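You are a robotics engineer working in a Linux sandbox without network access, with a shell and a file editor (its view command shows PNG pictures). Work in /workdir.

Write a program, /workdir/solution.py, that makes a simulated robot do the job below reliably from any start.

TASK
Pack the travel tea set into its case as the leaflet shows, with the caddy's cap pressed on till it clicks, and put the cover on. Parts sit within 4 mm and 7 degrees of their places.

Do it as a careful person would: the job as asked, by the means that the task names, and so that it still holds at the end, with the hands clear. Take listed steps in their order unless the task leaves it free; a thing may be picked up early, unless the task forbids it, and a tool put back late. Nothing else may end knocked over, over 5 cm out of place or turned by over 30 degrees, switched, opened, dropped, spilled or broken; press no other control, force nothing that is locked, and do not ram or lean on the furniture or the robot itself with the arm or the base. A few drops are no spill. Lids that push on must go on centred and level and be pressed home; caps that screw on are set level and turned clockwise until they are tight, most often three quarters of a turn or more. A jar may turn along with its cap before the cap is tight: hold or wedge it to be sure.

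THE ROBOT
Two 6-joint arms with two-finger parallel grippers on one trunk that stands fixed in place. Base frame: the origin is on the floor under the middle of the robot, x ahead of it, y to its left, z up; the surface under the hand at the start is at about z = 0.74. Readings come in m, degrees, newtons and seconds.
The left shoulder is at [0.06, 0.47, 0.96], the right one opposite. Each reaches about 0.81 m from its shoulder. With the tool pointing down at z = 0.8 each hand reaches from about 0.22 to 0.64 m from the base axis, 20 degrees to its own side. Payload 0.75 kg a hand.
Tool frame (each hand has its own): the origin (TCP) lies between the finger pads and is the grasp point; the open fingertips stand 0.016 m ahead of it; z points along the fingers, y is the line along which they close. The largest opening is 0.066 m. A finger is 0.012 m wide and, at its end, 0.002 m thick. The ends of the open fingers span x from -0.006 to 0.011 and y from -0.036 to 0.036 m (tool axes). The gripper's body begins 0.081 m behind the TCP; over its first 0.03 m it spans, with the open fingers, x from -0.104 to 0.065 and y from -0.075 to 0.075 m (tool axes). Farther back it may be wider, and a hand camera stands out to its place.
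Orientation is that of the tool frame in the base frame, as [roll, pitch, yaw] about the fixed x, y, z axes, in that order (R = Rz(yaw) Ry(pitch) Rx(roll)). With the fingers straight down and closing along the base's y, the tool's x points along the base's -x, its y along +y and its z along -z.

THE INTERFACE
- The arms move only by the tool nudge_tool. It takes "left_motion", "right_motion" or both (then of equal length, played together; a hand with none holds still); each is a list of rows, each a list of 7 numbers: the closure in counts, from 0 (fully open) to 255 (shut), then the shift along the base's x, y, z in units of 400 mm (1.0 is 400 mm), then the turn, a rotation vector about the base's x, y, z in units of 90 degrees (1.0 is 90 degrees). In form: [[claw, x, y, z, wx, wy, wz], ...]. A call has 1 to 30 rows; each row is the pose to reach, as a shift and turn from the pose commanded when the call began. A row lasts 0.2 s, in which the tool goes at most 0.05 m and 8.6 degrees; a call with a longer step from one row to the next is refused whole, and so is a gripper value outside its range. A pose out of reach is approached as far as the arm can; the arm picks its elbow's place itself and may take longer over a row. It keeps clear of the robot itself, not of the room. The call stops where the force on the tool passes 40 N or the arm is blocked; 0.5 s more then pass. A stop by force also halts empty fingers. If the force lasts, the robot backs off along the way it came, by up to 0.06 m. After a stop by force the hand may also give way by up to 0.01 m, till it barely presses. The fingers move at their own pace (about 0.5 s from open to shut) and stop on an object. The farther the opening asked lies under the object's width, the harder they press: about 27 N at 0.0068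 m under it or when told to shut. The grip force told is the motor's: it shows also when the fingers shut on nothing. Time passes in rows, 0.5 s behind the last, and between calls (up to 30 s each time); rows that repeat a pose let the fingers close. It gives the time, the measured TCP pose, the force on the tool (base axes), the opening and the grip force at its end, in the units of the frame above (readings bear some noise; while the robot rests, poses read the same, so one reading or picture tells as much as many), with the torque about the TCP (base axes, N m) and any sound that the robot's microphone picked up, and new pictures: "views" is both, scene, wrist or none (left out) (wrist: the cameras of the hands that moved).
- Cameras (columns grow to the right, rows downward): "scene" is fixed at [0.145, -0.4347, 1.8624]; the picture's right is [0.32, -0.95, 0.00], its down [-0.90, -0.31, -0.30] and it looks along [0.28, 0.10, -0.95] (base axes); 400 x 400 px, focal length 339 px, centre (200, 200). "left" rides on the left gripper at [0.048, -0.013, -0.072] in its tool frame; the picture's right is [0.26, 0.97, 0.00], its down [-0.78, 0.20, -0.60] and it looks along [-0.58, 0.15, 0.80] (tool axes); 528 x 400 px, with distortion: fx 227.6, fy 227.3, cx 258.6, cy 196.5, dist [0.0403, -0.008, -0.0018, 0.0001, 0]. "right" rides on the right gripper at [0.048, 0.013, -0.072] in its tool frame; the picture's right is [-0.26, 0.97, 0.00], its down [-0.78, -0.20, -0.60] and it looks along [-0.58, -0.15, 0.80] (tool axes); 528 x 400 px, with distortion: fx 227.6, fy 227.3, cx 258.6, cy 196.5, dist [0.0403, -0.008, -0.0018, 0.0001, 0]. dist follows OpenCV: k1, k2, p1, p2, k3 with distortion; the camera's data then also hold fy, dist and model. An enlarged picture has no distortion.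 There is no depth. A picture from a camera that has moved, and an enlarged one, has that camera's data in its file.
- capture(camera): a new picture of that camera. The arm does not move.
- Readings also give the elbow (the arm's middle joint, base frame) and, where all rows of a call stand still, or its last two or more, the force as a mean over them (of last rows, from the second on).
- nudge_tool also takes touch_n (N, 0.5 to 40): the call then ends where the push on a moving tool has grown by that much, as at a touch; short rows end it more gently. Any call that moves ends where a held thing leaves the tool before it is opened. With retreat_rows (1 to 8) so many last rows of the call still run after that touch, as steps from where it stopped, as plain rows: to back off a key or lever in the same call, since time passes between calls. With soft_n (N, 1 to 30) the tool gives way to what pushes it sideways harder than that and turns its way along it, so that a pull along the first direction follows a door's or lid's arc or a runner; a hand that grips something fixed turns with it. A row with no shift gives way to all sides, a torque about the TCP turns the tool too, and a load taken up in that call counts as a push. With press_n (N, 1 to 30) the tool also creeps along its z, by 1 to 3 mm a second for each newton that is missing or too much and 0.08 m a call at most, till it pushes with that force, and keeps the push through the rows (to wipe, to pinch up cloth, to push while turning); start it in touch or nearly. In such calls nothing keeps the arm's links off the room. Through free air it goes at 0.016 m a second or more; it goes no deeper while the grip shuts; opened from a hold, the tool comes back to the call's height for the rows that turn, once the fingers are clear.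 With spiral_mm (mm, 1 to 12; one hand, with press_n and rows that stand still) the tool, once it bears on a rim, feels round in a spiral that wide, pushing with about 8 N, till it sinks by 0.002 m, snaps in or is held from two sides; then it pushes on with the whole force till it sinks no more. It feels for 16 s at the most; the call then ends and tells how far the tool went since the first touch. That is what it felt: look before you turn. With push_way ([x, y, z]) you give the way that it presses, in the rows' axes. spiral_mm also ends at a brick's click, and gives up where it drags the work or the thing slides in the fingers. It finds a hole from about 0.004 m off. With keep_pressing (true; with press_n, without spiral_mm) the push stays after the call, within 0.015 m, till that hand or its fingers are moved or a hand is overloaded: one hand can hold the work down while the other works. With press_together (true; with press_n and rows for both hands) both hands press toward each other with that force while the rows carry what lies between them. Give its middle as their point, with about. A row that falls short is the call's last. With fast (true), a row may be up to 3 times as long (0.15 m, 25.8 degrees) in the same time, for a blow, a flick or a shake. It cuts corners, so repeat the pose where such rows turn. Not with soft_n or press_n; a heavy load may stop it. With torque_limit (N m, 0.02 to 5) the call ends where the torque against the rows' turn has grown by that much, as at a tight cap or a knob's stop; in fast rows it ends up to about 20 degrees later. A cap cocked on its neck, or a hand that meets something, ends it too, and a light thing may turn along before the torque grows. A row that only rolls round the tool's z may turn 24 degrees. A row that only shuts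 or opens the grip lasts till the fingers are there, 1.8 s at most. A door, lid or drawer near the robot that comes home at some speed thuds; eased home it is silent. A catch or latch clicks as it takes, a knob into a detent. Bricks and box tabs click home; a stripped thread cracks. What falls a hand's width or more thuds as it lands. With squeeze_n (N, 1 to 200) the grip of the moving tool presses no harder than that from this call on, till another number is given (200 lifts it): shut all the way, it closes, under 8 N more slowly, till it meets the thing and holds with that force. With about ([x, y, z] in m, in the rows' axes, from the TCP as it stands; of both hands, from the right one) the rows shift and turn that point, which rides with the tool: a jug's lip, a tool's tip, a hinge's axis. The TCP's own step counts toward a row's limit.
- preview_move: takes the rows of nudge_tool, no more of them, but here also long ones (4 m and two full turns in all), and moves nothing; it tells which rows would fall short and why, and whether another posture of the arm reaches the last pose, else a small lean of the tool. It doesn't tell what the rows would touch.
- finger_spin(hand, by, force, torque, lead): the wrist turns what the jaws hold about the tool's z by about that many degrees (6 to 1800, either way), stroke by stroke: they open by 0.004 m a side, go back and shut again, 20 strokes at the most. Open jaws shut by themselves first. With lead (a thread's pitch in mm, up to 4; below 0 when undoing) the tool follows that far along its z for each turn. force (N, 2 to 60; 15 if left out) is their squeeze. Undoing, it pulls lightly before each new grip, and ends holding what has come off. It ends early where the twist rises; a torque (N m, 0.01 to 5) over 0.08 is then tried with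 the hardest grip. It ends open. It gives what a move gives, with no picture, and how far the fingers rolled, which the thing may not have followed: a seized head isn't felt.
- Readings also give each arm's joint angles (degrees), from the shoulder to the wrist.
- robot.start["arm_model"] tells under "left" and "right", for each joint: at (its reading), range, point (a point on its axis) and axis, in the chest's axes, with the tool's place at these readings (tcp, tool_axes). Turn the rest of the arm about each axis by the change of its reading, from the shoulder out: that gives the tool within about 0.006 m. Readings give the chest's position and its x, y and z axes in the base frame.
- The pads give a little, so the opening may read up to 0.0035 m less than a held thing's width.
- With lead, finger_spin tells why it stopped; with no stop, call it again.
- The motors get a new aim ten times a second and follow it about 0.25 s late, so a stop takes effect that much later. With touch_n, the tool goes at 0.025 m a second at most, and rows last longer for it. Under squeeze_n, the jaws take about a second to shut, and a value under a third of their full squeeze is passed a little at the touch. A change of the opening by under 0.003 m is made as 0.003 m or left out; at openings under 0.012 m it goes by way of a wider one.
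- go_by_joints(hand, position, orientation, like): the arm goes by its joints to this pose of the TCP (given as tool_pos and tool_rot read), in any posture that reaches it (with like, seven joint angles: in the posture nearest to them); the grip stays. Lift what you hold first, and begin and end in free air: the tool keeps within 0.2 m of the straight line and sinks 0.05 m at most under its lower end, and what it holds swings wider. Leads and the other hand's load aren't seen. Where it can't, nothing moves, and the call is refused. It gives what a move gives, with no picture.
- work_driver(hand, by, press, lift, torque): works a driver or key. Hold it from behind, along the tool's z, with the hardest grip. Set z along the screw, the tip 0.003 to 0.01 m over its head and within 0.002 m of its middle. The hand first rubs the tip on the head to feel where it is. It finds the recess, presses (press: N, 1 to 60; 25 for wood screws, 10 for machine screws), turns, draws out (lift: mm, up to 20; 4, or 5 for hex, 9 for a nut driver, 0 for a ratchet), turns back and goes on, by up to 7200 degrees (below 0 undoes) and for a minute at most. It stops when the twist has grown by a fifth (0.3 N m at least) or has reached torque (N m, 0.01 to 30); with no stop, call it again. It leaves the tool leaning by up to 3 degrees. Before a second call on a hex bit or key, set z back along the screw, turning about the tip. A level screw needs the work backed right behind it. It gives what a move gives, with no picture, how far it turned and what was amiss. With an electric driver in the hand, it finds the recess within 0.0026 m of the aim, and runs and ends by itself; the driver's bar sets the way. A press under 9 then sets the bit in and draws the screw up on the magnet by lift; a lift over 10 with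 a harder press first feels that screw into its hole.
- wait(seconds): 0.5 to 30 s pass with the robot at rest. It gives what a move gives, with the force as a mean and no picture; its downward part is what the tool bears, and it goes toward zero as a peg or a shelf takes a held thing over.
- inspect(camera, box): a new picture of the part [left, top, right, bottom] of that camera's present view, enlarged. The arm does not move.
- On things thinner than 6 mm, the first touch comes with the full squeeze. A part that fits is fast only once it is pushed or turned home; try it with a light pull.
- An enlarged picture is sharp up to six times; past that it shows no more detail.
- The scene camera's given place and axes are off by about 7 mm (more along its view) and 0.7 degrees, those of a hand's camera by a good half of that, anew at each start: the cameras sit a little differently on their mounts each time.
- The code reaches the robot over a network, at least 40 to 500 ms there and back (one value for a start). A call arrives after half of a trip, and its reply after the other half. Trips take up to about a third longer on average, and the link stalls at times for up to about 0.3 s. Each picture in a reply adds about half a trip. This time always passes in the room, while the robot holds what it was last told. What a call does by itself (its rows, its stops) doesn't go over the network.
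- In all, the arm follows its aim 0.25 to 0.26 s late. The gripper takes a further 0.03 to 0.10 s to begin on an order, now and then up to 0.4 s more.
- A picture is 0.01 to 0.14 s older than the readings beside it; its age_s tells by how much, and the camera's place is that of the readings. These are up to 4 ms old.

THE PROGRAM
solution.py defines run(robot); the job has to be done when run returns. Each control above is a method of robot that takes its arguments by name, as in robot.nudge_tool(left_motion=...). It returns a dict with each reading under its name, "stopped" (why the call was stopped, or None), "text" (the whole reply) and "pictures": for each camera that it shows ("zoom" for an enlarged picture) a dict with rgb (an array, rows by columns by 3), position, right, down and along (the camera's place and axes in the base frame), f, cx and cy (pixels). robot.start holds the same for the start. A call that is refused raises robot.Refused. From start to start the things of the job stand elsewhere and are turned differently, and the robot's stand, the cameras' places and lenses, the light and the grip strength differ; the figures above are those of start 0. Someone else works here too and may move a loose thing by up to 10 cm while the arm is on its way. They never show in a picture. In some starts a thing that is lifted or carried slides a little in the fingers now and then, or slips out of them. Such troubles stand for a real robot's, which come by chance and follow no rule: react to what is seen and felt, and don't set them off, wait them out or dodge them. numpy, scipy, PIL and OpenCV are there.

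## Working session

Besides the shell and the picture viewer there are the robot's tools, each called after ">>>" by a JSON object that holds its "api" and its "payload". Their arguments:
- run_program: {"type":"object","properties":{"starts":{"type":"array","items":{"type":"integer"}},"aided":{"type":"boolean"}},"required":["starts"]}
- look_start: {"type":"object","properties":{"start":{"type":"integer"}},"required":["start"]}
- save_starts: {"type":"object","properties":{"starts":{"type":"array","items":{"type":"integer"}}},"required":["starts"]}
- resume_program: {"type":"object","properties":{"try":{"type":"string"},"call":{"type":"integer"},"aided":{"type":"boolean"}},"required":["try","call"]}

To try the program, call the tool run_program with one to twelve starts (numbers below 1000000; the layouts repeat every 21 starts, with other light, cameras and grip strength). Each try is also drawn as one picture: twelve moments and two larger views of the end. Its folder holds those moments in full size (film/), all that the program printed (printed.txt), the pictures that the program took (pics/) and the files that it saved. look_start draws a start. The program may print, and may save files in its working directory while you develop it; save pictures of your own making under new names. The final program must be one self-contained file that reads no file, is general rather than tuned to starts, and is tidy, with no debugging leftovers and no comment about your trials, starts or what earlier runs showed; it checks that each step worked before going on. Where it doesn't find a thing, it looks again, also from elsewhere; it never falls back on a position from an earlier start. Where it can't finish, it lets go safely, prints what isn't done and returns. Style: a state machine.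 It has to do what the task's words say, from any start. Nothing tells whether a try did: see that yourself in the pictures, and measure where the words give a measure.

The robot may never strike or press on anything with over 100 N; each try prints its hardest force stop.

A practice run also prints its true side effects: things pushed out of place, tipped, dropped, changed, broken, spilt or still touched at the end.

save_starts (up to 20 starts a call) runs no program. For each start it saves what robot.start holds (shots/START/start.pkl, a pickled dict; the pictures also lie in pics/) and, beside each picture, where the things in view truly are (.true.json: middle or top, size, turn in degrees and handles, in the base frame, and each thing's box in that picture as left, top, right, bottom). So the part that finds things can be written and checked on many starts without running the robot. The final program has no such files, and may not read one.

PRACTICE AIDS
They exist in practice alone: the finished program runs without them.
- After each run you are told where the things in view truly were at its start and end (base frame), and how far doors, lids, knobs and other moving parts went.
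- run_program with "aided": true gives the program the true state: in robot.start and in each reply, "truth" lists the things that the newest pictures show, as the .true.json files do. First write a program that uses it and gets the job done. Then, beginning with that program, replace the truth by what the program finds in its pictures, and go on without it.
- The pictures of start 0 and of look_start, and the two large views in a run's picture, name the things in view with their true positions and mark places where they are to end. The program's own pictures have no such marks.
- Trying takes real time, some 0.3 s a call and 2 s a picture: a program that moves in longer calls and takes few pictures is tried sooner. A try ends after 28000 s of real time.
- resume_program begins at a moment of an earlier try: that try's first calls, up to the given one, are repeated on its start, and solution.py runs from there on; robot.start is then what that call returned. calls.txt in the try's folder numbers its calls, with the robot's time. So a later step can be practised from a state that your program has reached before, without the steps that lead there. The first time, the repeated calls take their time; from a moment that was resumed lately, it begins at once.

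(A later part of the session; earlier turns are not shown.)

```bash
cd /workdir; cat src/f_find.py
```

```text
# ---------------------------------------------------------------- finding and tracking things

TABLE = 0.74
# Ranges of x and y in which things are looked for first.
WORKTOP = ((0.24, 0.76), (-0.45, 0.46))
AREAS = {"case": ((0.3, 0.7), (-0.5, 0.2)), "board": ((0.35, 0.65), (-0.15, 0.42)),
         "cover": ((0.3, 0.7), (-0.85, -0.25)), "basket": ((0.46, 0.66), (0.15, 0.75)),
         "leaflet": ((0.68, 0.9), (-0.5, 0.1))}
SHAPES = {"case": CASE, "board": BOARD, "cover": COVER, "basket": BASKET, "leaflet": LEAFLET, **PARTS}
ROLLS = (0, -20, 20, -42, 42)  # how the scoop may lie
UPTURNED = 145 * DEG  # the lean from which a thing is upside down
STANDING, ASKEW = spread(15, 0.15, 15, rise=0.3), spread(15, 15)


def yaws(step, span=(0, 360)):
    """Rotations about the vertical, every so many degrees."""
    return turn(2, np.arange(*span, step) * DEG)


def lattice(area, step, z, rotations=np.eye(3)[None]):
    """Poses on a grid over ranges of x and y, with each of some rotations."""
    places = np.stack(np.meshgrid(*(np.arange(*span, step) for span in area), [z]), -1).reshape(-1, 1, 3)
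    return pose(rotations, places).reshape(-1, 4, 4)


def around(point, reach):
    """Ranges of x and y round a point."""
    return [(point[k] - reach, point[k] + reach) for k in (0, 1)]


def search_area(name, misses):
    """Where to look for a thing: farther to the sides each time that it has been missed."""
    x, (right, left) = AREAS.get(name, WORKTOP)
    return x, (right - 0.2 * misses, left + 0.2 * misses)


def peaks(shots, patches, poses, count, apart, others=()):
    """The poses that agree best with the shots' colours and lie well apart, each nudged to its best."""
    score, result = likeness(shots, patches, poses), []
    step = spread(0.12 * apart / MM, 0.0, 4.0, 0.0)
    while len(result) < count and score.max(initial=0) > 0.1:
        T = poses[score.argmax()]
        score[norm(poses[:, :2, 3] - T[:2, 3], axis=1) < apart] = 0
        trials = pose(None, T[:3, 3]) @ exp6(Fit.DRAWS[::8] * step) @ pose(T[:3, :3])
        fine = likeness(shots, patches, trials, others)
        result.append((fine.max(), trials[fine.argmax()]))
    return sorted(result, key=lambda entry: -entry[0])


def viewers(shots, shape, T, count):
    """Up to so many of the shots that show a shape best."""
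    points = apply(T, shape.points[::max(1, len(shape.points) // 40)])
    merit = [shot.shows(points).mean() / norm(shot.camera[:3, 3] - points.mean(0)) for shot in shots]
    return [shots[i] for i in np.argsort(merit)[::-1][:count] if merit[i] > 0.3]


def mirroring(shape, R):
    """A bright metal part's patches when it is tipped over by a rotation. It is light wherever it faces up;
    elsewhere it mirrors the ground, or is dark inside."""
    light, rest, (sheen, faces) = [], [], METALS[shape]
    for points, normals, paints in faces:
        rise = normals @ R[2]
        light.append((points[rise > 0.45], normals[rise > 0.45], sheen))
        rest.append((points[np.abs(rise) < 0.3], normals[np.abs(rise) < 0.3], paints))
    return [patch for patch in light + rest if len(patch[0])]


def toppled(shape, R):
    """How a part rests when tipped over by a rotation: its pose over the origin, and its patches."""
    rest = pose(R, np.r_[-(R @ shape.middle)[:2], -(shape.points @ R[2]).min()])
    ring = circle(1.0, 0.0, 20)[:, :3] / MM
    reach = (apply(rest, shape.points) @ ring.T).max(0)[:, None] + 8 * MM
    if shape in METALS:
        patches = mirroring(shape, R)
    elif shape.round:
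        patches = [(points, normals, (paints[0] + " lit",)) for points, normals, paints in shape.patches[-2::-1]]
    else:
        patches = [(points, normals @ R, paints) for points, normals, paints in shape.patches[:-1]]
    return rest, patches + shape.sole + [(apply(inv(rest), reach * ring), unit(ring + 0.3 * UP) @ R, GROUND)]


def overturned(shape, T, by=0.0):
    """The pose in which a thing is in the same place, or a little along its axis, but the other way up."""
    return T @ pose(turn(0, np.pi), (shape.height + by) * UP)


def end_for_end(shape, T):
    """Where a round thing lies on its side, the poses in which it lies there the other way round."""
    lying = shape.round and abs(lean(T) - 90 * DEG) < 22 * DEG
    return [overturned(shape, T, by * MM) for by in (0, -10, 10) if lying]


def other_way_up(shot, T):
    """Whether a shot shows the cap to be the other way up than at a pose. Its outline does not tell,
    but in its mouth the far wall is much darker than the rim and the floor."""
    from_below = apply(inv(T), shot.camera[:3, 3])[2] < 0
    T = T if from_below else overturned(SHAPES["cap"], T)
    eye = unit(apply(inv(T), shot.camera[:3, 3]))
    arc = turn(2, np.arctan2(-eye[1], -eye[0]) + np.linspace(-50, 50, 15) * DEG)
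    points = apply(T, np.stack([arc @ [r, 0, z] for r, z in ((20.4, 7), (21.4, 0), (3, 0))]) * MM)
    wall, rim, floor = read(shot.colour, shot.pixels(apply(inv(shot.camera), points)))[..., 0]
    plain = eye[2] < -0.45 and abs(T[2, 2]) > 0.85 and shot.shows(points).mean() > 0.85
    return plain and from_below != (np.median((rim + floor) / 2 - wall) > 0.3)


def lowest(shape, T):
    """The height of a shape's lowest point."""
    return apply(T, shape.points)[:, 2].min()


def foot(shape, T):
    """The height of the highest point of a shape's foot."""
    return T[2, 3] + norm(T[2, :2] * shape.corners[-1, :2])


def pinched(name, grip):
    """A grip (the tool's pose in a thing's frame) once the fingers have centred and squared the thing."""
    T = inv(grip)
    if not SHAPES[name].round:
        T = pose(turn(2, np.arctan(T[0, 1] / T[1, 1]))) @ T
    return inv(shifted(T, [0.0, -apply(T, apply(grip, TIP * MM * UP) * [1, 0, 1])[1], 0.0]))


def in_hand(shot, name, grip, others, floor):
    """A fit of a held thing, and whether it has slid from a grip: it can only do so between the pads,
    and no lower than a floor."""
    shape, start = SHAPES[name], shot.tool @ inv(grip)
    pads = shot.tool @ pose(None, (PAD_X * MM, 0.0, 0.012))
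    firm = Fit([shot], shape, start, np.r_[1.2 * MM, 0.4 * MM, 1.2 * MM, 1.2 * DEG, 1.5 * DEG, 0.5 * DEG], others, pads)
    best, loose = firm, np.r_[3 * MM, 0.5 * MM, 3 * MM, 3 * DEG, 5 * DEG, 0.5 * DEG]
    for angle, slide in itertools.product((0, -10, 10, -22, 22), (0, 6, 12, 19, 26)):
        if best.support < 0.85 or not (slide or angle):
            slid = pads @ pose(turn(1, angle * DEG), -slide * MM * pads[2, :3] * [1, 0, 1]) @ inv(pads) @ start
            fit = Fit([shot], shape, slid, loose, others, pads)
            held = shape.gap(apply(inv(fit.T) @ pads, 5 * MM * UP)) < 2 * MM
            if fit.merit > best.merit and held and lowest(shape, fit.T) > floor - 6 * MM:
                best = fit
    return (best, True) if best.merit > firm.merit + 0.06 and best.support > 0.7 else (firm, False)


class Scene:
    """The bodies in the room, kept up to date from every picture. packed holds the places of the things
    in the case, lost names what has to be looked for, strays what did not fit in the last shot,
    and edge is the x at which the table begins."""

    def __init__(self, arms):
        self.map, self.shapes, self.bodies, self.packed = Map(arms), dict(SHAPES), {}, {}
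        self.lost, self.strays, self.edge = set(), set(), None

    def others(self, *names):
        """The bodies whose places are known, but for those named. With the case goes what is in it."""
        gone = self.lost.union(names)
        gone.update(self.packed if "case" in gone else ())
        return [body for name, body in self.bodies.items() if name not in gone]

    def seat(self, name):
        """The pose in which a thing belongs. What nests in the pot has play, and uses it to keep over the pocket."""
        parent, place, _ = SEATS[name]
        T = levelled(self.bodies[parent].T) @ pose(None, np.array(place) * MM)
        return shifted(T, capped((self.seat("pot") - T)[:3, 3] * [1, 1, 0], 1.3 * MM)) if name in NESTED else T

    def awaited(self, name):
        """Whether a thing has a seat that is ready for it."""
        return name in SEATS and SEATS[name][0] in ("case", *self.packed) and "case" in self.bodies

    def seated(self, name, tries):
        """Whether a thing is down in its seat. It cannot sit too deep, however it may look.
        What has play has to sit near the middle, above all in the first tries; the cover centres itself."""
        body, off = self.bodies[name], inv(self.seat(name)) @ self.bodies[name].T
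        miss = body.middle - self.seat("pot" if name in NESTED else name)[:3, 3]
        limit = min(2.4 + 0.2 * tries, 3.8) if name in NESTED else 3.8 if name in PARTS else 9
        return norm(miss[:2]) < limit * MM and foot(body.shape, off) < 3.8 * MM and lean(off) < 6 * DEG

    def pack(self, name):
        """From now on a thing rides with the case, upright and within the play of its seat."""
        body, seat = self.bodies[name], self.seat(name)
        miss = (apply(body.T, body.shape.height * UP) - seat[:3, 3]) * [1, 1, 0]
        T = pose(levelled(body.T)[:3, :3], seat[:3, 3] + capped(miss, (2.4 if name in NESTED else 1.4) * MM))
        self.packed[name] = inv(levelled(self.bodies["case"].T)) @ T
        self.shapes["case"] = self.bodies["case"].shape = filled(self.packed)
        self.carry_along()

    def level(self, points):
        """The height of the table, the board or the case at some places."""
        level = np.full(points.shape[:-1], TABLE)
        for body in self.others(*PARTS, "cover", "basket", "leaflet"):
            level[body.gap(points * [1, 1, 0] + (TABLE + 4 * MM) * UP) < 0] = TABLE + body.shape.height
        return level

    def flat(self, name, T):
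        """The pose in which a thing would stand upright at a pose's place. An upturned cap stays so."""
        if name == "cap" and lean(T) > UPTURNED:
            return overturned(SHAPES[name], self.flat(name, overturned(SHAPES[name], T)))
        place = apply(T, SHAPES[name].middle)
        place[2] = self.level(place) if name in PARTS else TABLE
        if self.awaited(name) and norm(place[:2] - self.seat(name)[:2, 3]) < 5 * MM:
            place[2] = self.seat(name)[2, 3]
        return pose(levelled(T)[:3, :3] if SHAPES[name].round else turn(2, heading(T)), place)

    def put(self, name, T, sigma=ASKEW):
        """Take a body to be at a pose, whatever was known of it."""
        body = self.bodies.setdefault(name, Body(name, self.shapes[name], T))
        body.T = T
        self.map.assume(body, sigma)
        self.lost.discard(name)

    def enter(self, name, T):
        """Put a body flat on the ground if it nearly is so, and else as it is."""
        flat = self.flat(name, T)
        if lean(inv(flat) @ T) < 6 * DEG and abs(flat[2, 3] - T[2, 3]) < 3.5 * MM:
            self.put(name, flat, STANDING)
        else:
            self.put(name, T)
        self.carry_along()

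    def carry_along(self):
        """Keep what is packed in its place in the case."""
        for name, place in self.packed.items():
            self.put(name, self.bodies["case"].T @ place, spread(1.0, 0.3, 5, rise=0.5))

    def sightings(self, shots, sigma, names):
        """Fit the named bodies in each shot, near where they are taken to be."""
        result = []
        for name in names:
            body = self.bodies[name]
            for shot in viewers(shots, body.shape, body.T, 6 if name in PARTS else len(shots)):
                fit = Fit([shot], body.shape, body.T, sigma, self.others(name))
                if fit.support > 0.55 and fit.count > 30:
                    result.append(sighting(shot, body, fit))
        return result

    def find_cameras(self, shots):
        """Find how each camera sits on its hand, from the fingers' edges."""
        found = []
        for shot in shots:
            fit = max((Fit([shot], shot.fingers, shot.camera @ inv(mount), spread(6, 0.45))
                       for mount in (shot.arm.mount, shot.arm.given_mount)), key=lambda fit: fit.support)
            if fit.support > 0.75:
                fit.information *= 0.2
                found.append(sighting(shot, None, fit))
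                self.map.solve(found)
        self.map.solve(found, keep=True)
        for shot in shots:
            shot.mask_fingers()

    def find_landmark(self, shots, name, area, twin):
        """Find the case or the board while the arms' readings are still some degrees off.
        Its twin is the turn after which it looks much the same."""
        shape, options = SHAPES[name], []
        for _, found in peaks(shots, shape.patches, lattice(area, 0.025, TABLE, yaws(12)), 1, 0.08):
            for T in (found, found @ pose(turn(2, twin))):
                fits = []
                near = lattice(around(T[:3, 3], 0.045), 0.013, TABLE, T[:3, :3] @ yaws(6, (-12, 13)))
                for shot in viewers(shots, shape, T, 8):
                    for _, start in peaks([shot], shape.patches, near, 1, 0.05):
                        rough = Fit([shot], shape, start, spread(8, 3.5, rise=15))
                        fit = Fit([shot], shape, rough.T, spread(4, 2, rise=8))
                        if fit.support > 0.6 and fit.count > 60:
                            fits.append((shot, fit))
                options.append((sum(fit.count * (fit.support - 0.5) for _, fit in fits), T, fits))
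        _, T, fits = max(options, key=lambda option: option[0], default=(0, None, []))
        if fits:
            self.enter(name, T)
        return [sighting(shot, self.bodies[name], fit) for shot, fit in fits]

    def find_edge(self, shots):
        """Find the nearest line across the worktop along which the table shows."""
        lines = pose(None, [(x, 0.0, TABLE) for x in np.arange(0.15, 0.45, 0.004)])
        share = agreement(shots, spots([(0, y, 0) for y in range(-500, 300, 20)], "table"), lines, self.others(), 0.0)
        self.edge = lines[np.argmax(share >= 0.5 * share.max()), 0, 3]

    def judge(self, shots, name, T):
        """A thing's pose near a guess, with a score from its edges and colours.
        It is taken to stand flat unless a tilted pose fits clearly better."""
        shape, others = self.shapes[name], self.others(name)
        shots, tipped = viewers(shots, shape, T, 5), shape.round and lean(T) > 35 * DEG
        patches = toppled(shape, T[:3, :3])[1] if tipped else shape.patches

        def rated(start, sigma, trust, patches=patches):
            fit = Fit(shots, shape, start, sigma, others)
            sound = fit.support > 0.5 and lowest(shape, fit.T) > TABLE - 7 * MM
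            merit = trust * fit.support * sound * likeness(shots, patches, fit.T[None], others)[0]
            return merit, fit.support, fit.T

        if not shape.outlines and not len(shape.edges):
            return likeness(shots, patches, T[None], others)[0], T
        flat, standing = self.flat(name, T), spread(15 if name == "basket" else 5, 0.3, 6, rise=0.7)
        options = [rated(T, spread(6, 9), 0.87) if tipped else rated(flat, standing, 1.0)]
        if name == "scoop" and options[0][1] < 0.85:
            for roll in (*ROLLS, 180):
                rest, rolled = toppled(shape, turn(0, roll * DEG))
                options.append(rated(flat @ rest, spread(3, 3, 5, rise=2), 0.9 - abs(roll) / 1500, rolled))
        elif shape.round and (tipped or options[0][1] < 0.8):
            middle = pose(None, shape.middle)
            for draws in Fit.DRAWS.reshape(-1, 4, 6).swapaxes(0, 1):
                trials = T @ middle @ exp6(draws * spread(4, 12, 4)) @ inv(middle)
                options.append(rated(trials[likeness(shots, patches, trials).argmax()], spread(2.5, 6), 0.87))
            options.append(rated(max(options, key=lambda option: option[0])[2], spread(1.5, 4), 0.87))
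        elif name == "cover" and options[0][1] < 0.75:
            for start in [T] + [flat @ toppled(shape, R @ turn(0, 12 * DEG) @ R.T)[0] for R in yaws(45)]:
                propped = rated(Fit(shots, shape, start, spread(15, 6), others).T, spread(5, 2), 0.87)
                options += [propped] * (propped[1] > 0.72)
        return max(options, key=lambda option: option[0])[::2]

    def candidates(self, shots, name, area, tilt):
        """Likely poses of a thing within an area, standing or tipped over, each with its score."""
        shape, result = self.shapes[name], []
        rest, patches = toppled(shape, turn(0, tilt)) if tilt else (np.eye(4), shape.patches)
        if name in PARTS:
            rotations = yaws(360) if shape.round and tilt in (0, np.pi) else yaws(20 if shape.round else 12)
            poses, apart = lattice(area, 0.01 if tilt else 0.007, TABLE + 4 * MM, rotations), 0.03
            if name in self.bodies:
                poses[:, 2, 3] = np.maximum(self.level(poses[:, :3, 3]), poses[:, 2, 3])
            for body in self.others(name, "board"):
                poses = poses[body.gap(poses[:, :3, 3] + 10 * MM * UP) > (20 if body.name == "leaflet" else 6) * MM]
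        else:
            poses, apart = lattice(area, 0.02, TABLE, yaws(10)), 0.06
        for score, T in peaks(shots, patches, poses @ rest, 8 if tilt else 4, apart, self.others(name)):
            if score > max([0.25] + [entry[0] for entry in result]):
                result += [(*self.judge(shots, name, guess), name) for guess in [T] + end_for_end(shape, T)[:1]]
        return result

    def find(self, shots, names, area):
        """Look for things where they were or belong, and then all over an area, standing and lying."""
        names, found = list(names), []
        self.lost.update(names)
        for name in filter(self.bodies.get, names):
            last = self.bodies[name].T
            guesses = [last] + ([pose(levelled(last)[:3, :3], self.seat(name)[:3, 3])] if self.awaited(name) else [])
            found += [(*self.judge(shots, name, T), name) for T in guesses]
        for tilts, needed in (((), 0.6), ((0,), 0.42), ((55,), 0.42), ((90, 180), 0.3)):
            found += [entry for name in names for tilt in tilts if not tilt or SHAPES[name].round and len(shots) > 1
                      for entry in self.candidates(shots, name, area, tilt * DEG)]
            for score, T, name in sorted(found, key=lambda entry: -entry[0]):
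                middle, rivals = apply(T, SHAPES[name].middle), self.others("board", "case", *self.packed)
                if name in names and score > needed and all(body.gap(middle) > 4 * MM for body in rivals):
                    self.enter(name, T)
                    names.remove(name)

    def survey(self, shots, misses):
        """Calibrate the arms on the case and the board, and find everything else."""
        self.find_cameras(shots)
        self.map.solve([entry for name, twin in (("case", np.pi), ("board", np.pi / 2))
                        for entry in self.find_landmark(shots, name, search_area(name, misses), twin)])
        if "case" not in self.bodies:
            return
        for sigma in (spread(6, 1.5), spread(3, 1.0)):
            self.map.solve(self.sightings(shots, sigma, list(self.bodies)))
        for name in ("cover", "basket", "leaflet"):
            self.find(shots, [name], search_area(name, misses))
        self.find(shots, PARTS, WORKTOP)
        for sigma, keep in ((spread(2.5, 1.5), False), (spread(1.5, 1.0), True)):
            self.map.solve(self.sightings(shots, sigma, [body.name for body in self.others("basket", "leaflet")]), keep)
        self.find_edge(shots)

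    def track(self, shot, body, loose):
        """A body's fit in a shot. A loose part may have been nudged or tilted, the scoop may lie rolled,
        and the cap the other way up."""
        shape, others, flat = body.shape, self.others(body.name), self.flat(body.name, body.T)
        firm = Fit([shot], shape, body.T, spread(2.0, 0.8), others, shot.tool)
        starts, standing = [], spread(2.5, 0.5, 2.5, rise=1.2)
        if loose:
            starts += [(flat, standing)] + [(T, spread(4, 4)) for T in [body.T] + end_for_end(shape, body.T)]
        if loose and body.name == "scoop":
            starts += [(flat @ pose(None, (0, aside * MM, 0)), standing) for aside in (-3, 3)]
            starts += [(flat @ toppled(shape, turn(0, roll * DEG))[0], spread(4, 4)) for roll in ROLLS[1:]]
        best = max([firm] + [Fit([shot], shape, T, sigma, others) for T, sigma in starts],
                   key=lambda fit: fit.merit - 0.03 * (lean(inv(flat) @ fit.T) > 6.5 * DEG) + 0.02 * (fit is firm))
        if best.support > 0.7 and norm(best.T[:3, 2] - body.T[:3, 2]) > 6.5 * DEG:
            self.enter(body.name, best.T)
        if loose and body.name == "cap" and best.support > 0.65 and other_way_up(shot, best.T):
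            self.enter(body.name, self.flat(body.name, overturned(shape, best.T)))
            return self.track(shot, body, False)
        return best

    def shown(self, shot, name, T):
        """How well a thing's own colours show at a pose."""
        shape = self.shapes[name]
        patches = toppled(shape, T[:3, :3])[1] if shape.round and lean(T) > 35 * DEG else shape.patches
        return likeness([shot], patches[:-1], T[None], self.others(name))[0]

    def observe(self, shot, held, focus):
        """Bring the map and the arm's calibration up to date with a shot, and return the fits made.
        The body in focus may have been nudged; any other that plainly is not where it should be is lost."""
        seen, fits, self.strays = [], {}, set()
        for body in self.others("basket", "leaflet", held, *(set(self.packed) - {focus})):
            if norm(body.middle - shot.camera[:3, 3]) < 0.3 + body.shape.size:
                fit = self.track(shot, body, body.name == focus and focus in PARTS and focus not in self.packed)
                if fit.count <= 30:
                    continue
                entry, error = sighting(shot, body, fit), log6(inv(fit.T) @ body.T)
                moved = error @ inv(inv(entry[3]) + np.diag(spread(1.5, 2.0) ** 2)) @ error > 9
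                doubtful = fit.support < 0.8 and body.name in PARTS
                if fit.support < 0.5 or (doubtful and self.shown(shot, body.name, fit.T) < 0.17):
                    self.strays.add(body.name)
                elif fit.support > 0.58 + 3 / fit.count and (body.name == focus or not moved or fit.merit > 0.72):
                    seen.append(entry)
                    fits[body.name] = fit
                    if moved or body.name == focus:
                        self.map.loosen(body, spread(5, 0.0, 3, rise=0.0) if moved else spread(1.0, 0.0, 0.4, rise=0.0))
        self.map.solve(seen, keep=True)
        shot.arm.play = shot.play
        if focus in self.packed and focus in fits:
            self.pack(focus)
        self.carry_along()
        for name in self.strays.difference(("case", "board"), self.packed):
            if self.shown(shot, name, self.bodies[name].T) < 0.2:
                self.lost.add(name)
        return fits
```

```bash
cd /workdir; cat tools/lg.py tools/y1.py tools/y2.py tools/y3.py tools/y4.py tools/y5.py; cat exp/devrun.py
```

```text
import sys,pickle,glob,io,json,os; from dev import *
def rundir(run): return f'/workdir/runs/{run}' if os.path.isdir(f'/workdir/runs/{run}') else sorted(glob.glob(f'/workdir/runs/{run}*'))[0]
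def load(run): return pickle.load(open(rundir(run)+'/log.pkl','rb'))
def thaw(data):
    class U(pickle.Unpickler):
        def find_class(s,m,n): return Exception if n=='Refused' else super().find_class(m,n)
        def persistent_load(s,k):
            a,b=k.split(':'); return SHAPES.get(b) if a=='shape' else getattr(sol,b) if a=='class' else None
    j=U(io.BytesIO(data)).load(); S=j.scene
    if S.packed: S.shapes=dict(SHAPES); S.shapes['case']=S.bodies['case'].shape=filled(S.packed)
    return j
class Run:
    def __init__(s,run):
        s.dir=rundir(run); s.log,s.snaps=load(run)
        fs=sorted(glob.glob(s.dir+'/pics/*.png'),key=lambda f:int(os.path.basename(f).split('_')[0]))
        fs=[f for f in fs if not os.path.basename(f).startswith('000')]
        s.files=dict(zip([i for i,e in enumerate(s.log) if e['name']=='capture'],fs))
    def picture(s,i):
        p=dict(list(s.log[i]['out']['pictures'].values())[0]); p['rgb']=cv2.imread(s.files[i])[...,::-1].copy(); return p
    def look(s,i):
        "job before look i, its focus, and the (masked) shot"
        focus,data=s.snaps['look',i]; job=thaw(data); p=s.picture(i); shot=Shot(job.arm,p); shot.rgb=p['rgb']; shot.play=job.arm.play.copy(); shot.mask_fingers()
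        return job,focus,shot
    def state(s,i,name=None): return thaw(next(v for k,v in s.snaps.items() if k[0]=='state' and k[1]==i and name in (None,k[2])))
    def truth(s,i): return s.log[i]['out'].get('truth')
def crop(shot,bodies,box=None,S=2.0,others=()):
    im=cv2.resize(shot.rgb,None,fx=S,fy=S,interpolation=cv2.INTER_CUBIC); im=np.uint8(255*(im/255.)**.8)
    for k,b in enumerate(bodies):
        for u in shot.edges(b.shape,b.T,others)[0]: cv2.circle(im,tuple(int(x) for x in np.round((u+.5)*S-.5)),1,[(255,0,255),(0,255,255),(0,255,0)][k%3],-1)
    return im if box is None else im[int(box[1]*S):int(box[3]*S),int(box[0]*S):int(box[2]*S)]
if __name__=='__main__':
    log,snaps=load(sys.argv[1]); a,b=int(sys.argv[2]),int(sys.argv[3])
    for i in range(a,min(b+1,len(log))):
        e=log[i]; o=e['out']
        if e['name']!='nudge_tool': print(i,e['name'],e['tag']); continue
        h='left' if 'left_motion' in e['args'] else 'right'; r=np.array(e['args'][h+'_motion'])
        print(i,e['tag'][:8],h[0],len(r),'d',(r[-1,1:4]*400).round(0),(r[-1,4:]*90).round(0),'p',(np.array(o[h+'_tool_pos'])*1e3).round(1),'q',np.array(o[h+'_joint angles'])[[0,1,3,4,5,6]].round(0),'f',np.array(o[h+'_contact_force']).round(0),'w%.1f'%(o[h+'_grip_width']*1e3),'STOP' if o['stopped'] else '',o.get('heard',''))
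# y1.py: list the infuser searches of dev runs
from lg import *
def searches(d,name='infuser'):
    R=Run(d); keys=[k for k in R.snaps if k[0]=='state']
    for a,b in zip(keys,keys[1:]):
        if a[2]!='search': continue
        j=thaw(R.snaps[a])
        if j.name!=name: continue
        looks=[k[1] for k in R.snaps if k[0]=='look' and a[1]<k[1]<=b[1] and k[1] in R.files]
        if not looks: continue
        ts=[t for i in looks for t in R.truth(i) or [] if NAMES.get(t['name'])==name]
        yield R,a,b,j,looks,(ts[-1] if ts else None)
if __name__=='__main__':
  for d in sorted(glob.glob('../runs/040*')):
    d=os.path.basename(d)
    for R,a,b,j,looks,t in searches(d):
        S=thaw(R.snaps[b]).scene; T=S.bodies['infuser'].T
        print(d,a[1],len(looks),t and (t['centre'],t['tilt'],t['yaw']),'LOST' if 'infuser' in S.lost else ((apply(T,PARTS['infuser'].middle)-(t['centre'] if t else 0))/MM,round(lean(T)/DEG)))
# y2.py: cache lying-infuser cases with the true pose (yaw searched), draw them
from y1 import *
inf=PARTS['infuser']; cases=[]; ims=[]
for d in ('040_start2','040_start20','040_start357','040_start368','040_start4','040_start5','040_start8','040_start10'):
    seen=[]
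    for R,a,b,j,looks,t in searches(d):
        if len(looks)>4 or t['tilt']<20: continue
        shots=[R.look(i)[2] for i in looks]; S=thaw(R.snaps[b]).scene; S.lost.add('infuser'); others=S.others('infuser')
        best=None
        for az in np.arange(0,360,15):
            Rm=turn(2,az*DEG)@turn(0,t['tilt']*DEG); T=pose(Rm,np.array(t['centre'])-Rm@inf.middle)
            f=Fit(shots,inf,T,spread(2.5,5),others,pose(None,t['centre']))
            if best is None or f.support>best[0].support: best=(f,az)
        f,az=best
        print(d,a[1],t['centre'],t['tilt'],t['yaw'],'az',az,'sup %.2f n %d'%(f.support,f.count),(apply(f.T,inf.middle)-t['centre'])/MM,'lean %.0f'%(lean(f.T)/DEG),flush=True)
        cases.append((d,a,b,looks,f.T,t))
        if not seen:
          for s in shots:
            c=s.pixels(apply(inv(s.camera),np.array(t['centre'])[None]))[0].astype(int); c=np.clip(c,[55,55],[528-55,400-55])
            ims.append(crop(s,[Body('i',inf,f.T)],(c[0]-55,c[1]-55,c[0]+55,c[1]+55),3,others))
        seen.append(1)
pickle.dump(cases,open('../out/infcases.pkl','wb'))
save(mont(ims,6),'m1') if 0 else None
n=6; ims+= [np.zeros_like(ims[0])]*(-len(ims)%n)
cv2.imwrite('../out/m1.png',np.vstack([np.hstack(ims[i:i+n]) for i in range(0,len(ims),n)])[...,::-1])
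# y3.py: colours of the lying infuser by surface and rise
from y1 import *
inf=PARTS['infuser']; cases=pickle.load(open('../out/infcases.pkl','rb')); runs={}
surf={'collar':band(26.9,31,1,0,count=48),'mesh':band(23.1,13,1,0,count=48),'sole':band(12,0,0,-1),'rim':band(25.2,36.6,0,1,count=32),'inside':band(12,37,0,1)}
data=collections.defaultdict(list)
for d,a,b,looks,T,t in cases:
    if d=='040_start2' or (d,a[1]) in(('040_start357',302),('040_start368',209),('040_start8',207)): continue
    R=runs.setdefault(d,Run(d)); shots=[R.look(i)[2] for i in looks]; S=thaw(R.snaps[b]).scene; others=S.others('infuser')
    pt=toppled(inf,T[:3,:3])[1]
    print(d,a[1],'lean %.0f'%(lean(T)/DEG),[round(float(agreement(shots,p,T[None],others,.45)[0]),2) for p in pt],'like %.2f'%likeness(shots,pt,T[None],others)[0])
    for s in shots:
        for k,(P,N,_) in surf.items():
            W=apply(T,P); n=N@T[:3,:3].T; v=unit(s.camera[:3,3]-W); f=(n*v).sum(1); ok=(f>.3)&s.shows(W)&~hidden(s.camera[:3,3],W,others,1.5*MM)
            c=read(s.colour,s.pixels(apply(inv(s.camera),W))); refl=2*f[:,None]*n-v
            for i in np.flatnonzero(ok): data[k].append(np.r_[c[i],n[i,2],refl[i,2]])
for k,v in data.items():
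    v=np.array(v)
    for lo,hi in((-1,-.3),(-.3,0),(0,.3),(.3,.5),(.5,.7),(.7,.85),(.85,1.1)):
        m=(v[:,3]>=lo)&(v[:,3]<hi)
        if m.sum()>4: print(k,lo,hi,m.sum(),np.percentile(v[m,:3],[10,50,90],axis=0).T.round(2).tolist())
# y4.py: replay the infuser searches, with the best true and false candidates
from y1 import *
inf=PARTS['infuser']; big=len(sys.argv)>2
for d in sys.argv[1].split(','):
    n=0
    for R,a,b,j,looks,t in searches(d):
        if (len(looks)>4)!=big or t is None: continue
        n+=1
        if n>2-big: break
        shots=[R.look(i)[2] for i in looks]; S=thaw(R.snaps[b]).scene; S.bodies['infuser'].T=j.scene.bodies['infuser'].T
        area=around(j.body.middle,.16) if len(looks)<5 else WORKTOP
        seen=[]; j0=Scene.judge
        def judge(s,shots,name,T):
            r=j0(s,shots,name,T); seen.append((r[0],norm(apply(r[1],inf.middle)-t['centre'])/MM,lean(r[1])/DEG)); return r
        Scene.judge=judge; t0=time.time(); S.find(shots,['infuser'],area); Scene.judge=j0; T=S.bodies['infuser'].T
        seen.sort(reverse=True)
        print(d,a[1],len(looks),t['tilt'],'->','LOST' if 'infuser' in S.lost else ((apply(T,inf.middle)-t['centre'])/MM,round(lean(T)/DEG),T[:3,2]),'%.0fs'%(time.time()-t0),
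              'near',np.array([s for s in seen if s[1]<15][:3]).round(2).tolist(),'far',np.array([s for s in seen if s[1]>=15][:1]).round(2).tolist(),flush=True)
# y5.py: cache the 3-shot infuser searches and all judged poses; draw the best false ones
from y1 import *
inf=PARTS['infuser']; ims=[]
for d in sys.argv[1].split(','):
    d,at=d.split(':'); d='040_start'+d
    for R,a,b,j,looks,t in searches(d):
        if a[1]!=int(at): continue
        shots=[R.look(i)[2] for i in looks]; S=thaw(R.snaps[b]).scene; S.bodies['infuser'].T=j.scene.bodies['infuser'].T
        area=around(j.body.middle,.16) if len(looks)<5 else WORKTOP
        seen=[]; j0=Scene.judge
        def judge(s,shots,name,T):
            r=j0(s,shots,name,T); seen.append(r); return r
        Scene.judge=judge; S.find(shots,['infuser'],area); Scene.judge=j0
        seen.sort(key=lambda r:-r[0]); o=S.others('infuser')
        for sc,T in seen[:2]:
            v=viewers(shots,inf,T,5); f=Fit(v,inf,T,spread(1,1),o); pt=toppled(inf,T[:3,:3])[1] if lean(T)>35*DEG else inf.patches
            print(d,at,'%.2f'%sc,(apply(T,inf.middle)-t['centre'])/MM,'lean %.0f sup %.2f n %d low %.0f'%(lean(T)/DEG,f.support,f.count,(lowest(inf,T)-TABLE)/MM),[(p[2][0],round(float(agreement(v,p,T[None],o,.45)[0]),2)) for p in pt])
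            for s in (shots+shots)[:3]:
                c=s.pixels(apply(inv(s.camera),apply(T,inf.middle)[None]))[0].astype(int); c=np.clip(c,[55,55],[528-55,400-55])
                ims.append(crop(s,[Body('i',inf,T)],(c[0]-55,c[1]-55,c[0]+55,c[1]+55),2.5,o)[:274,:274])
n=6; ims+= [np.zeros_like(ims[0])]*(-len(ims)%n)
cv2.imwrite('../out/m1.png',np.vstack([np.hstack(ims[i:i+n]) for i in range(0,len(ims),n)])[...,::-1])


# ======== development harness
import pickle, time, traceback, copy, os
np.set_printoptions(suppress=True, precision=1, linewidth=200)
DEV = dict(blocked=6, stops=2, calls=1000, cpu=500, wall=2400, until=None, quiet=False)
DEV.update(DEVCFG)
class Abort(Exception): pass
NAMES = {'fitted tea case':'case','clay brewing pot':'pot','sharing pitcher':'pitcher','sealed travel caddy':'caddy','steel infuser':'infuser','clay pot lid':'lid','bamboo tea scoop':'scoop','bamboo case cover':'cover','travel caddy cap':'cap','tea ware board':'board'}
class Logged:
    def __init__(s, robot):
        s.robot, s.start, s.Refused, s.log, s.tag, s.truth, s.stops, s.t0, s.c0 = robot, robot.start, robot.Refused, [], "", [], 0, time.time(), time.process_time()
        s.log.append(dict(name="start", tag="", args={}, out=dict(robot.start)))
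    def __getattr__(s, name):
        def call(**k):
            o = getattr(s.robot, name)(**k); d = dict(o)
            d["pictures"] = {c: {a: b for a, b in p.items() if a != "rgb"} for c, p in (o.get("pictures") or {}).items()}
            s.log.append(dict(name=name, tag=s.tag, args=k, out=d))
            if name == "capture": s.truth = o.get("truth") or []
            s.stops += bool(o.get("stopped") and "left the" not in o["stopped"])
            for line in o["text"].splitlines():
                if not line.startswith(("left_", "right_", "left joints", "right joints", "clock", "chest", "head", "taken", "truth", "stops so")): print("   TEXT", len(s.log) - 1, line[:130])
            if s.stops > DEV["stops"] or len(s.log) > DEV["calls"] or time.process_time() - s.c0 > DEV["cpu"] or time.time() - s.t0 > DEV["wall"]: raise Abort()
            return o
        return call
def snapshot(job):
    rs = [(a.robot, a.reply) for a in job.arms]
    for a in job.arms: a.robot, a.reply = None, {k: v for k, v in a.reply.items() if k not in ("pictures", "truth")}
    import io
    class P(pickle.Pickler):
        def persistent_id(s, o):
            if isinstance(o, Shape): return "shape:" + next((n for n, v in SHAPES.items() if v is o), "case")
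            if isinstance(o, type) and o.__module__ == Job.__module__: return "class:" + o.__name__
            if isinstance(o, Shot): return "shot:"
        def reducer_override(s, o):
            if type(o).__module__ == Job.__module__ and not isinstance(o, type): return object.__new__, (type(o),), o.__dict__
            return NotImplemented
    f = io.BytesIO(); P(f).dump(job)
    for a, (r, y) in zip(job.arms, rs): a.robot, a.reply = r, y
    return f.getvalue()
def terr(robot, name, T):
    c = apply(T, SHAPES[name].middle)
    ts = [t for t in robot.truth if NAMES.get(t["name"]) == name or ("cup" in name and t["name"] == "tasting cup")]
    if not ts: return "-"
    t = min(ts, key=lambda t: norm(np.array(t["centre"]) - c))
    return "%s tilt %.0f/%s" % ((c - t["centre"]) / MM, lean(T) / DEG, t["tilt"]) + ("" if SHAPES[name].round else " yaw %.1f" % ((heading(T) / DEG - t["yaw"] + 90) % 180 - 90))
def run(robot):
    import contextlib
    with open("trace.txt", "w", buffering=1) as f, contextlib.redirect_stdout(f): run_(robot)
    lines = open("trace.txt").read().splitlines()
    print("\n".join(l[:250] for l in lines[-2:]))
def run_(robot):
    robot = Logged(robot); job = Job(robot); snaps = {}
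    out = []
    look0 = Job.look
    def look(s, focus=None, *a, **k):
        snaps["look", len(robot.log)] = (focus, snapshot(s))
        r = look0(s, focus, *a, **k); B = s.scene.bodies; F = r[1]
        print("   look %d: %d seen%s" % (len(robot.log) - 1, len(F), " LOST %s" % s.scene.lost if s.scene.lost else ""),
              "| %s %s %s" % (focus, "%.2f" % F[focus].support if focus in F else "UNSEEN", terr(robot, focus, B[focus].T)) if focus else "",
              "| held %.2f %s grip %s" % (F[s.name].support if s.name in F else -1, terr(robot, s.name, s.arm.tool @ inv(s.grip)), log6(inv(s.leg.grip) @ s.grip) / [MM, MM, MM, DEG, DEG, DEG]) if s.grip is not None else "")
        return r
    Job.look = look
    straight0, init0 = Arm.straight, Blocked.__init__
    def straight(s, T, *a, **k):
        straight0(s, T, *a, **k); s.miss = (s.tool - T)[:3, 3] / MM
        if robot.tag in ("set_down", "press", "insert"): print("      %d miss" % (len(robot.log) - 1), s.miss, "f", np.array(s.reply[s.hand + "_contact_force"]), "gap %.1f" % (job.gap() / MM) if job.grip is not None else "")
    Arm.straight = straight
    def init(s, *a): print("   BLOCKED", len(robot.log) - 1, str(a)[:80], [f.name for f in traceback.extract_stack()[-6:-1]]); init0(s, *a)
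    Blocked.__init__ = init
    rng = np.random.default_rng(int(abs(robot.start["left_tool_pos"][0] + 3 * robot.start["right_tool_pos"][2] + robot.start["pictures"]["left"]["f"]) * 1e5) + DEV.get("seed", 0))
    if DEV.get("steps"): STEPS[:] = DEV["steps"]
    todo = {n: rng.choice(DEV.get("modes", ["lift", "lift", "way", "goal", "seat"])) for n in DEV.get("drop", ())}
    carry0 = Job.carry
    def carry(s):
        mode = todo.get(s.name)
        if mode is None or (mode == "seat" and not s.parent): return carry0(s)
        del todo[s.name]
        s.lift(); s.look()
        if mode != "lift":
            A, B = s.arm.tool, raised(s.aim(0.0), s.cloud())
            s.travel(between(A, B, 10)[rng.integers(2, 9) if mode == "way" else 9])
        for _ in range(30):
            a, tilt = rng.uniform(0, 2 * np.pi), rng.uniform(*DEV.get("tilt", (5, 50))) * DEG * (0.15 if s.name == "cover" else 1)
            c = apply(s.arm.tool @ inv(s.grip), s.body.shape.middle)
            T = raised(pose(None, c) @ exp6(np.r_[0, 0, 0, tilt * np.cos(a), tilt * np.sin(a), 0]) @ pose(None, -c) @ s.arm.tool, s.cloud())
            if strain(s.arm, T) < 8 and clearance(T[None], s.cloud(), s.scene.others(s.name))[0] > 0.005: s.arm.straight(T); break
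        else: tilt = 0
        s.arm.grip(OPEN); robot.wait(seconds=1.5); robot.capture(camera="scene")
        ts = [t for t in robot.truth if NAMES.get(t["name"]) == s.name]
        print("   DROP %d %s %s let go at %s tilt %.0f ->" % (len(robot.log) - 1, s.name, mode, np.round(apply(s.arm.tool @ inv(s.grip), s.body.shape.middle), 3).tolist(), tilt / DEG), [(t["centre"], t["tilt"]) for t in ts])
        raise Blocked("injected")
    Job.carry = carry
    G = globals(); plan0, way0, select0 = G["plan"], G["other_way_up"], Job.select
    flip = dict(phase=0 if DEV.get("flip") else 2, mode=rng.choice(DEV.get("flip") or [0]))
    if flip["mode"] == "drop": flip["phase"] = 2; todo["cap"] = rng.choice(["lift", "way", "goal", "seat"])
    def way(shot, T):
        r = way0(shot, T); print("   WAY", r, "lean %.0f" % (lean(T) / DEG), "phase", flip["phase"])
        return r
    def select(s):
        b = s.scene.bodies.get("cap")
        if flip["phase"] == 0 and "caddy" in s.done and b is not None and "cap" not in s.scene.lost:
            flip["phase"] = 1; print("   FLIP begins", flip["mode"])
        elif flip["phase"] == 1 and (lean(b.T) > (160 if flip["mode"] == "over" else 70) * DEG or s.tries["cap"] > 6):
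            flip["phase"] = 2; s.scene.put("cap", pose(None, b.middle + [0.02, -0.02, 0.07])); s.scene.lost.add("cap"); s.tries["cap"] = 1; robot.capture(camera="scene")
            print("   FLIPPED", len(robot.log) - 1, [(t["centre"], t["tilt"]) for t in robot.truth if NAMES.get(t["name"]) == "cap"])
        return select0(s)
    def plan(scene, arms, name, aside=False):
        if name != "cap" or flip["phase"] != 1: return plan0(scene, arms, name, aside)
        b, O = scene.bodies["cap"], overturned(SHAPES["cap"], np.eye(4)); T = b.T; b.T = T @ O
        g = plan0(scene, arms, name, True); b.T = T
        if g: g.origin, g.grip, g.goal = T, O @ g.grip, g.goal @ O
        return g
    G["plan"], G["other_way_up"], Job.select = plan, way, select
    state = job.survey
    try:
        while state:
            robot.tag = state.__name__; snaps["state", len(robot.log) - 1, state.__name__] = snapshot(job)
            a = job.arm
            if state.__name__ == "approach":
                g = job.leg; print("== %s %s cost %.1f tilt %.0f/%.0f %s" % (job.name, g.arm.hand, g.cost, 180 - lean(g.take) / DEG, 180 - lean(g.leave) / DEG, "seat" if g.goal is None else np.round(g.goal[:3, 3], 3).tolist()),
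                                   "t=%.0f cpu=%.0f wall=%.0f" % (max(a.reply["clock"] for a in job.arms), time.process_time() - robot.c0, time.time() - robot.t0))
            elif state.__name__ not in ("select", "grasp", "check"):
                print("%d %s %s" % (len(robot.log) - 1, state.__name__, job.name), "w=%.1f f=%s" % (a.width / MM, np.array(a.reply[a.hand + "_contact_force"])))
            if DEV["until"] in job.done or job.tries["blocked"] > DEV["blocked"]: break
            state = job.step(state)
    except Exception:
        print(traceback.format_exc()[-900:])
    Job.look, Arm.straight, Blocked.__init__, Job.carry = look0, straight0, init0, carry0
    G["plan"], G["other_way_up"], Job.select = plan0, way0, select0
    pickle.dump((robot.log, snaps), open("log.pkl", "wb"))
    print("END calls=%d t=%.0f cpu=%.0f wall=%.0f" % (len(robot.log), max(a.reply["clock"] for a in job.arms), time.process_time() - robot.c0, time.time() - robot.t0), "left:", [n for n in SEATS if n not in job.done], {k: v for k, v in job.tries.items() if k not in SEATS and k != "survey" and v or v > 2})
```

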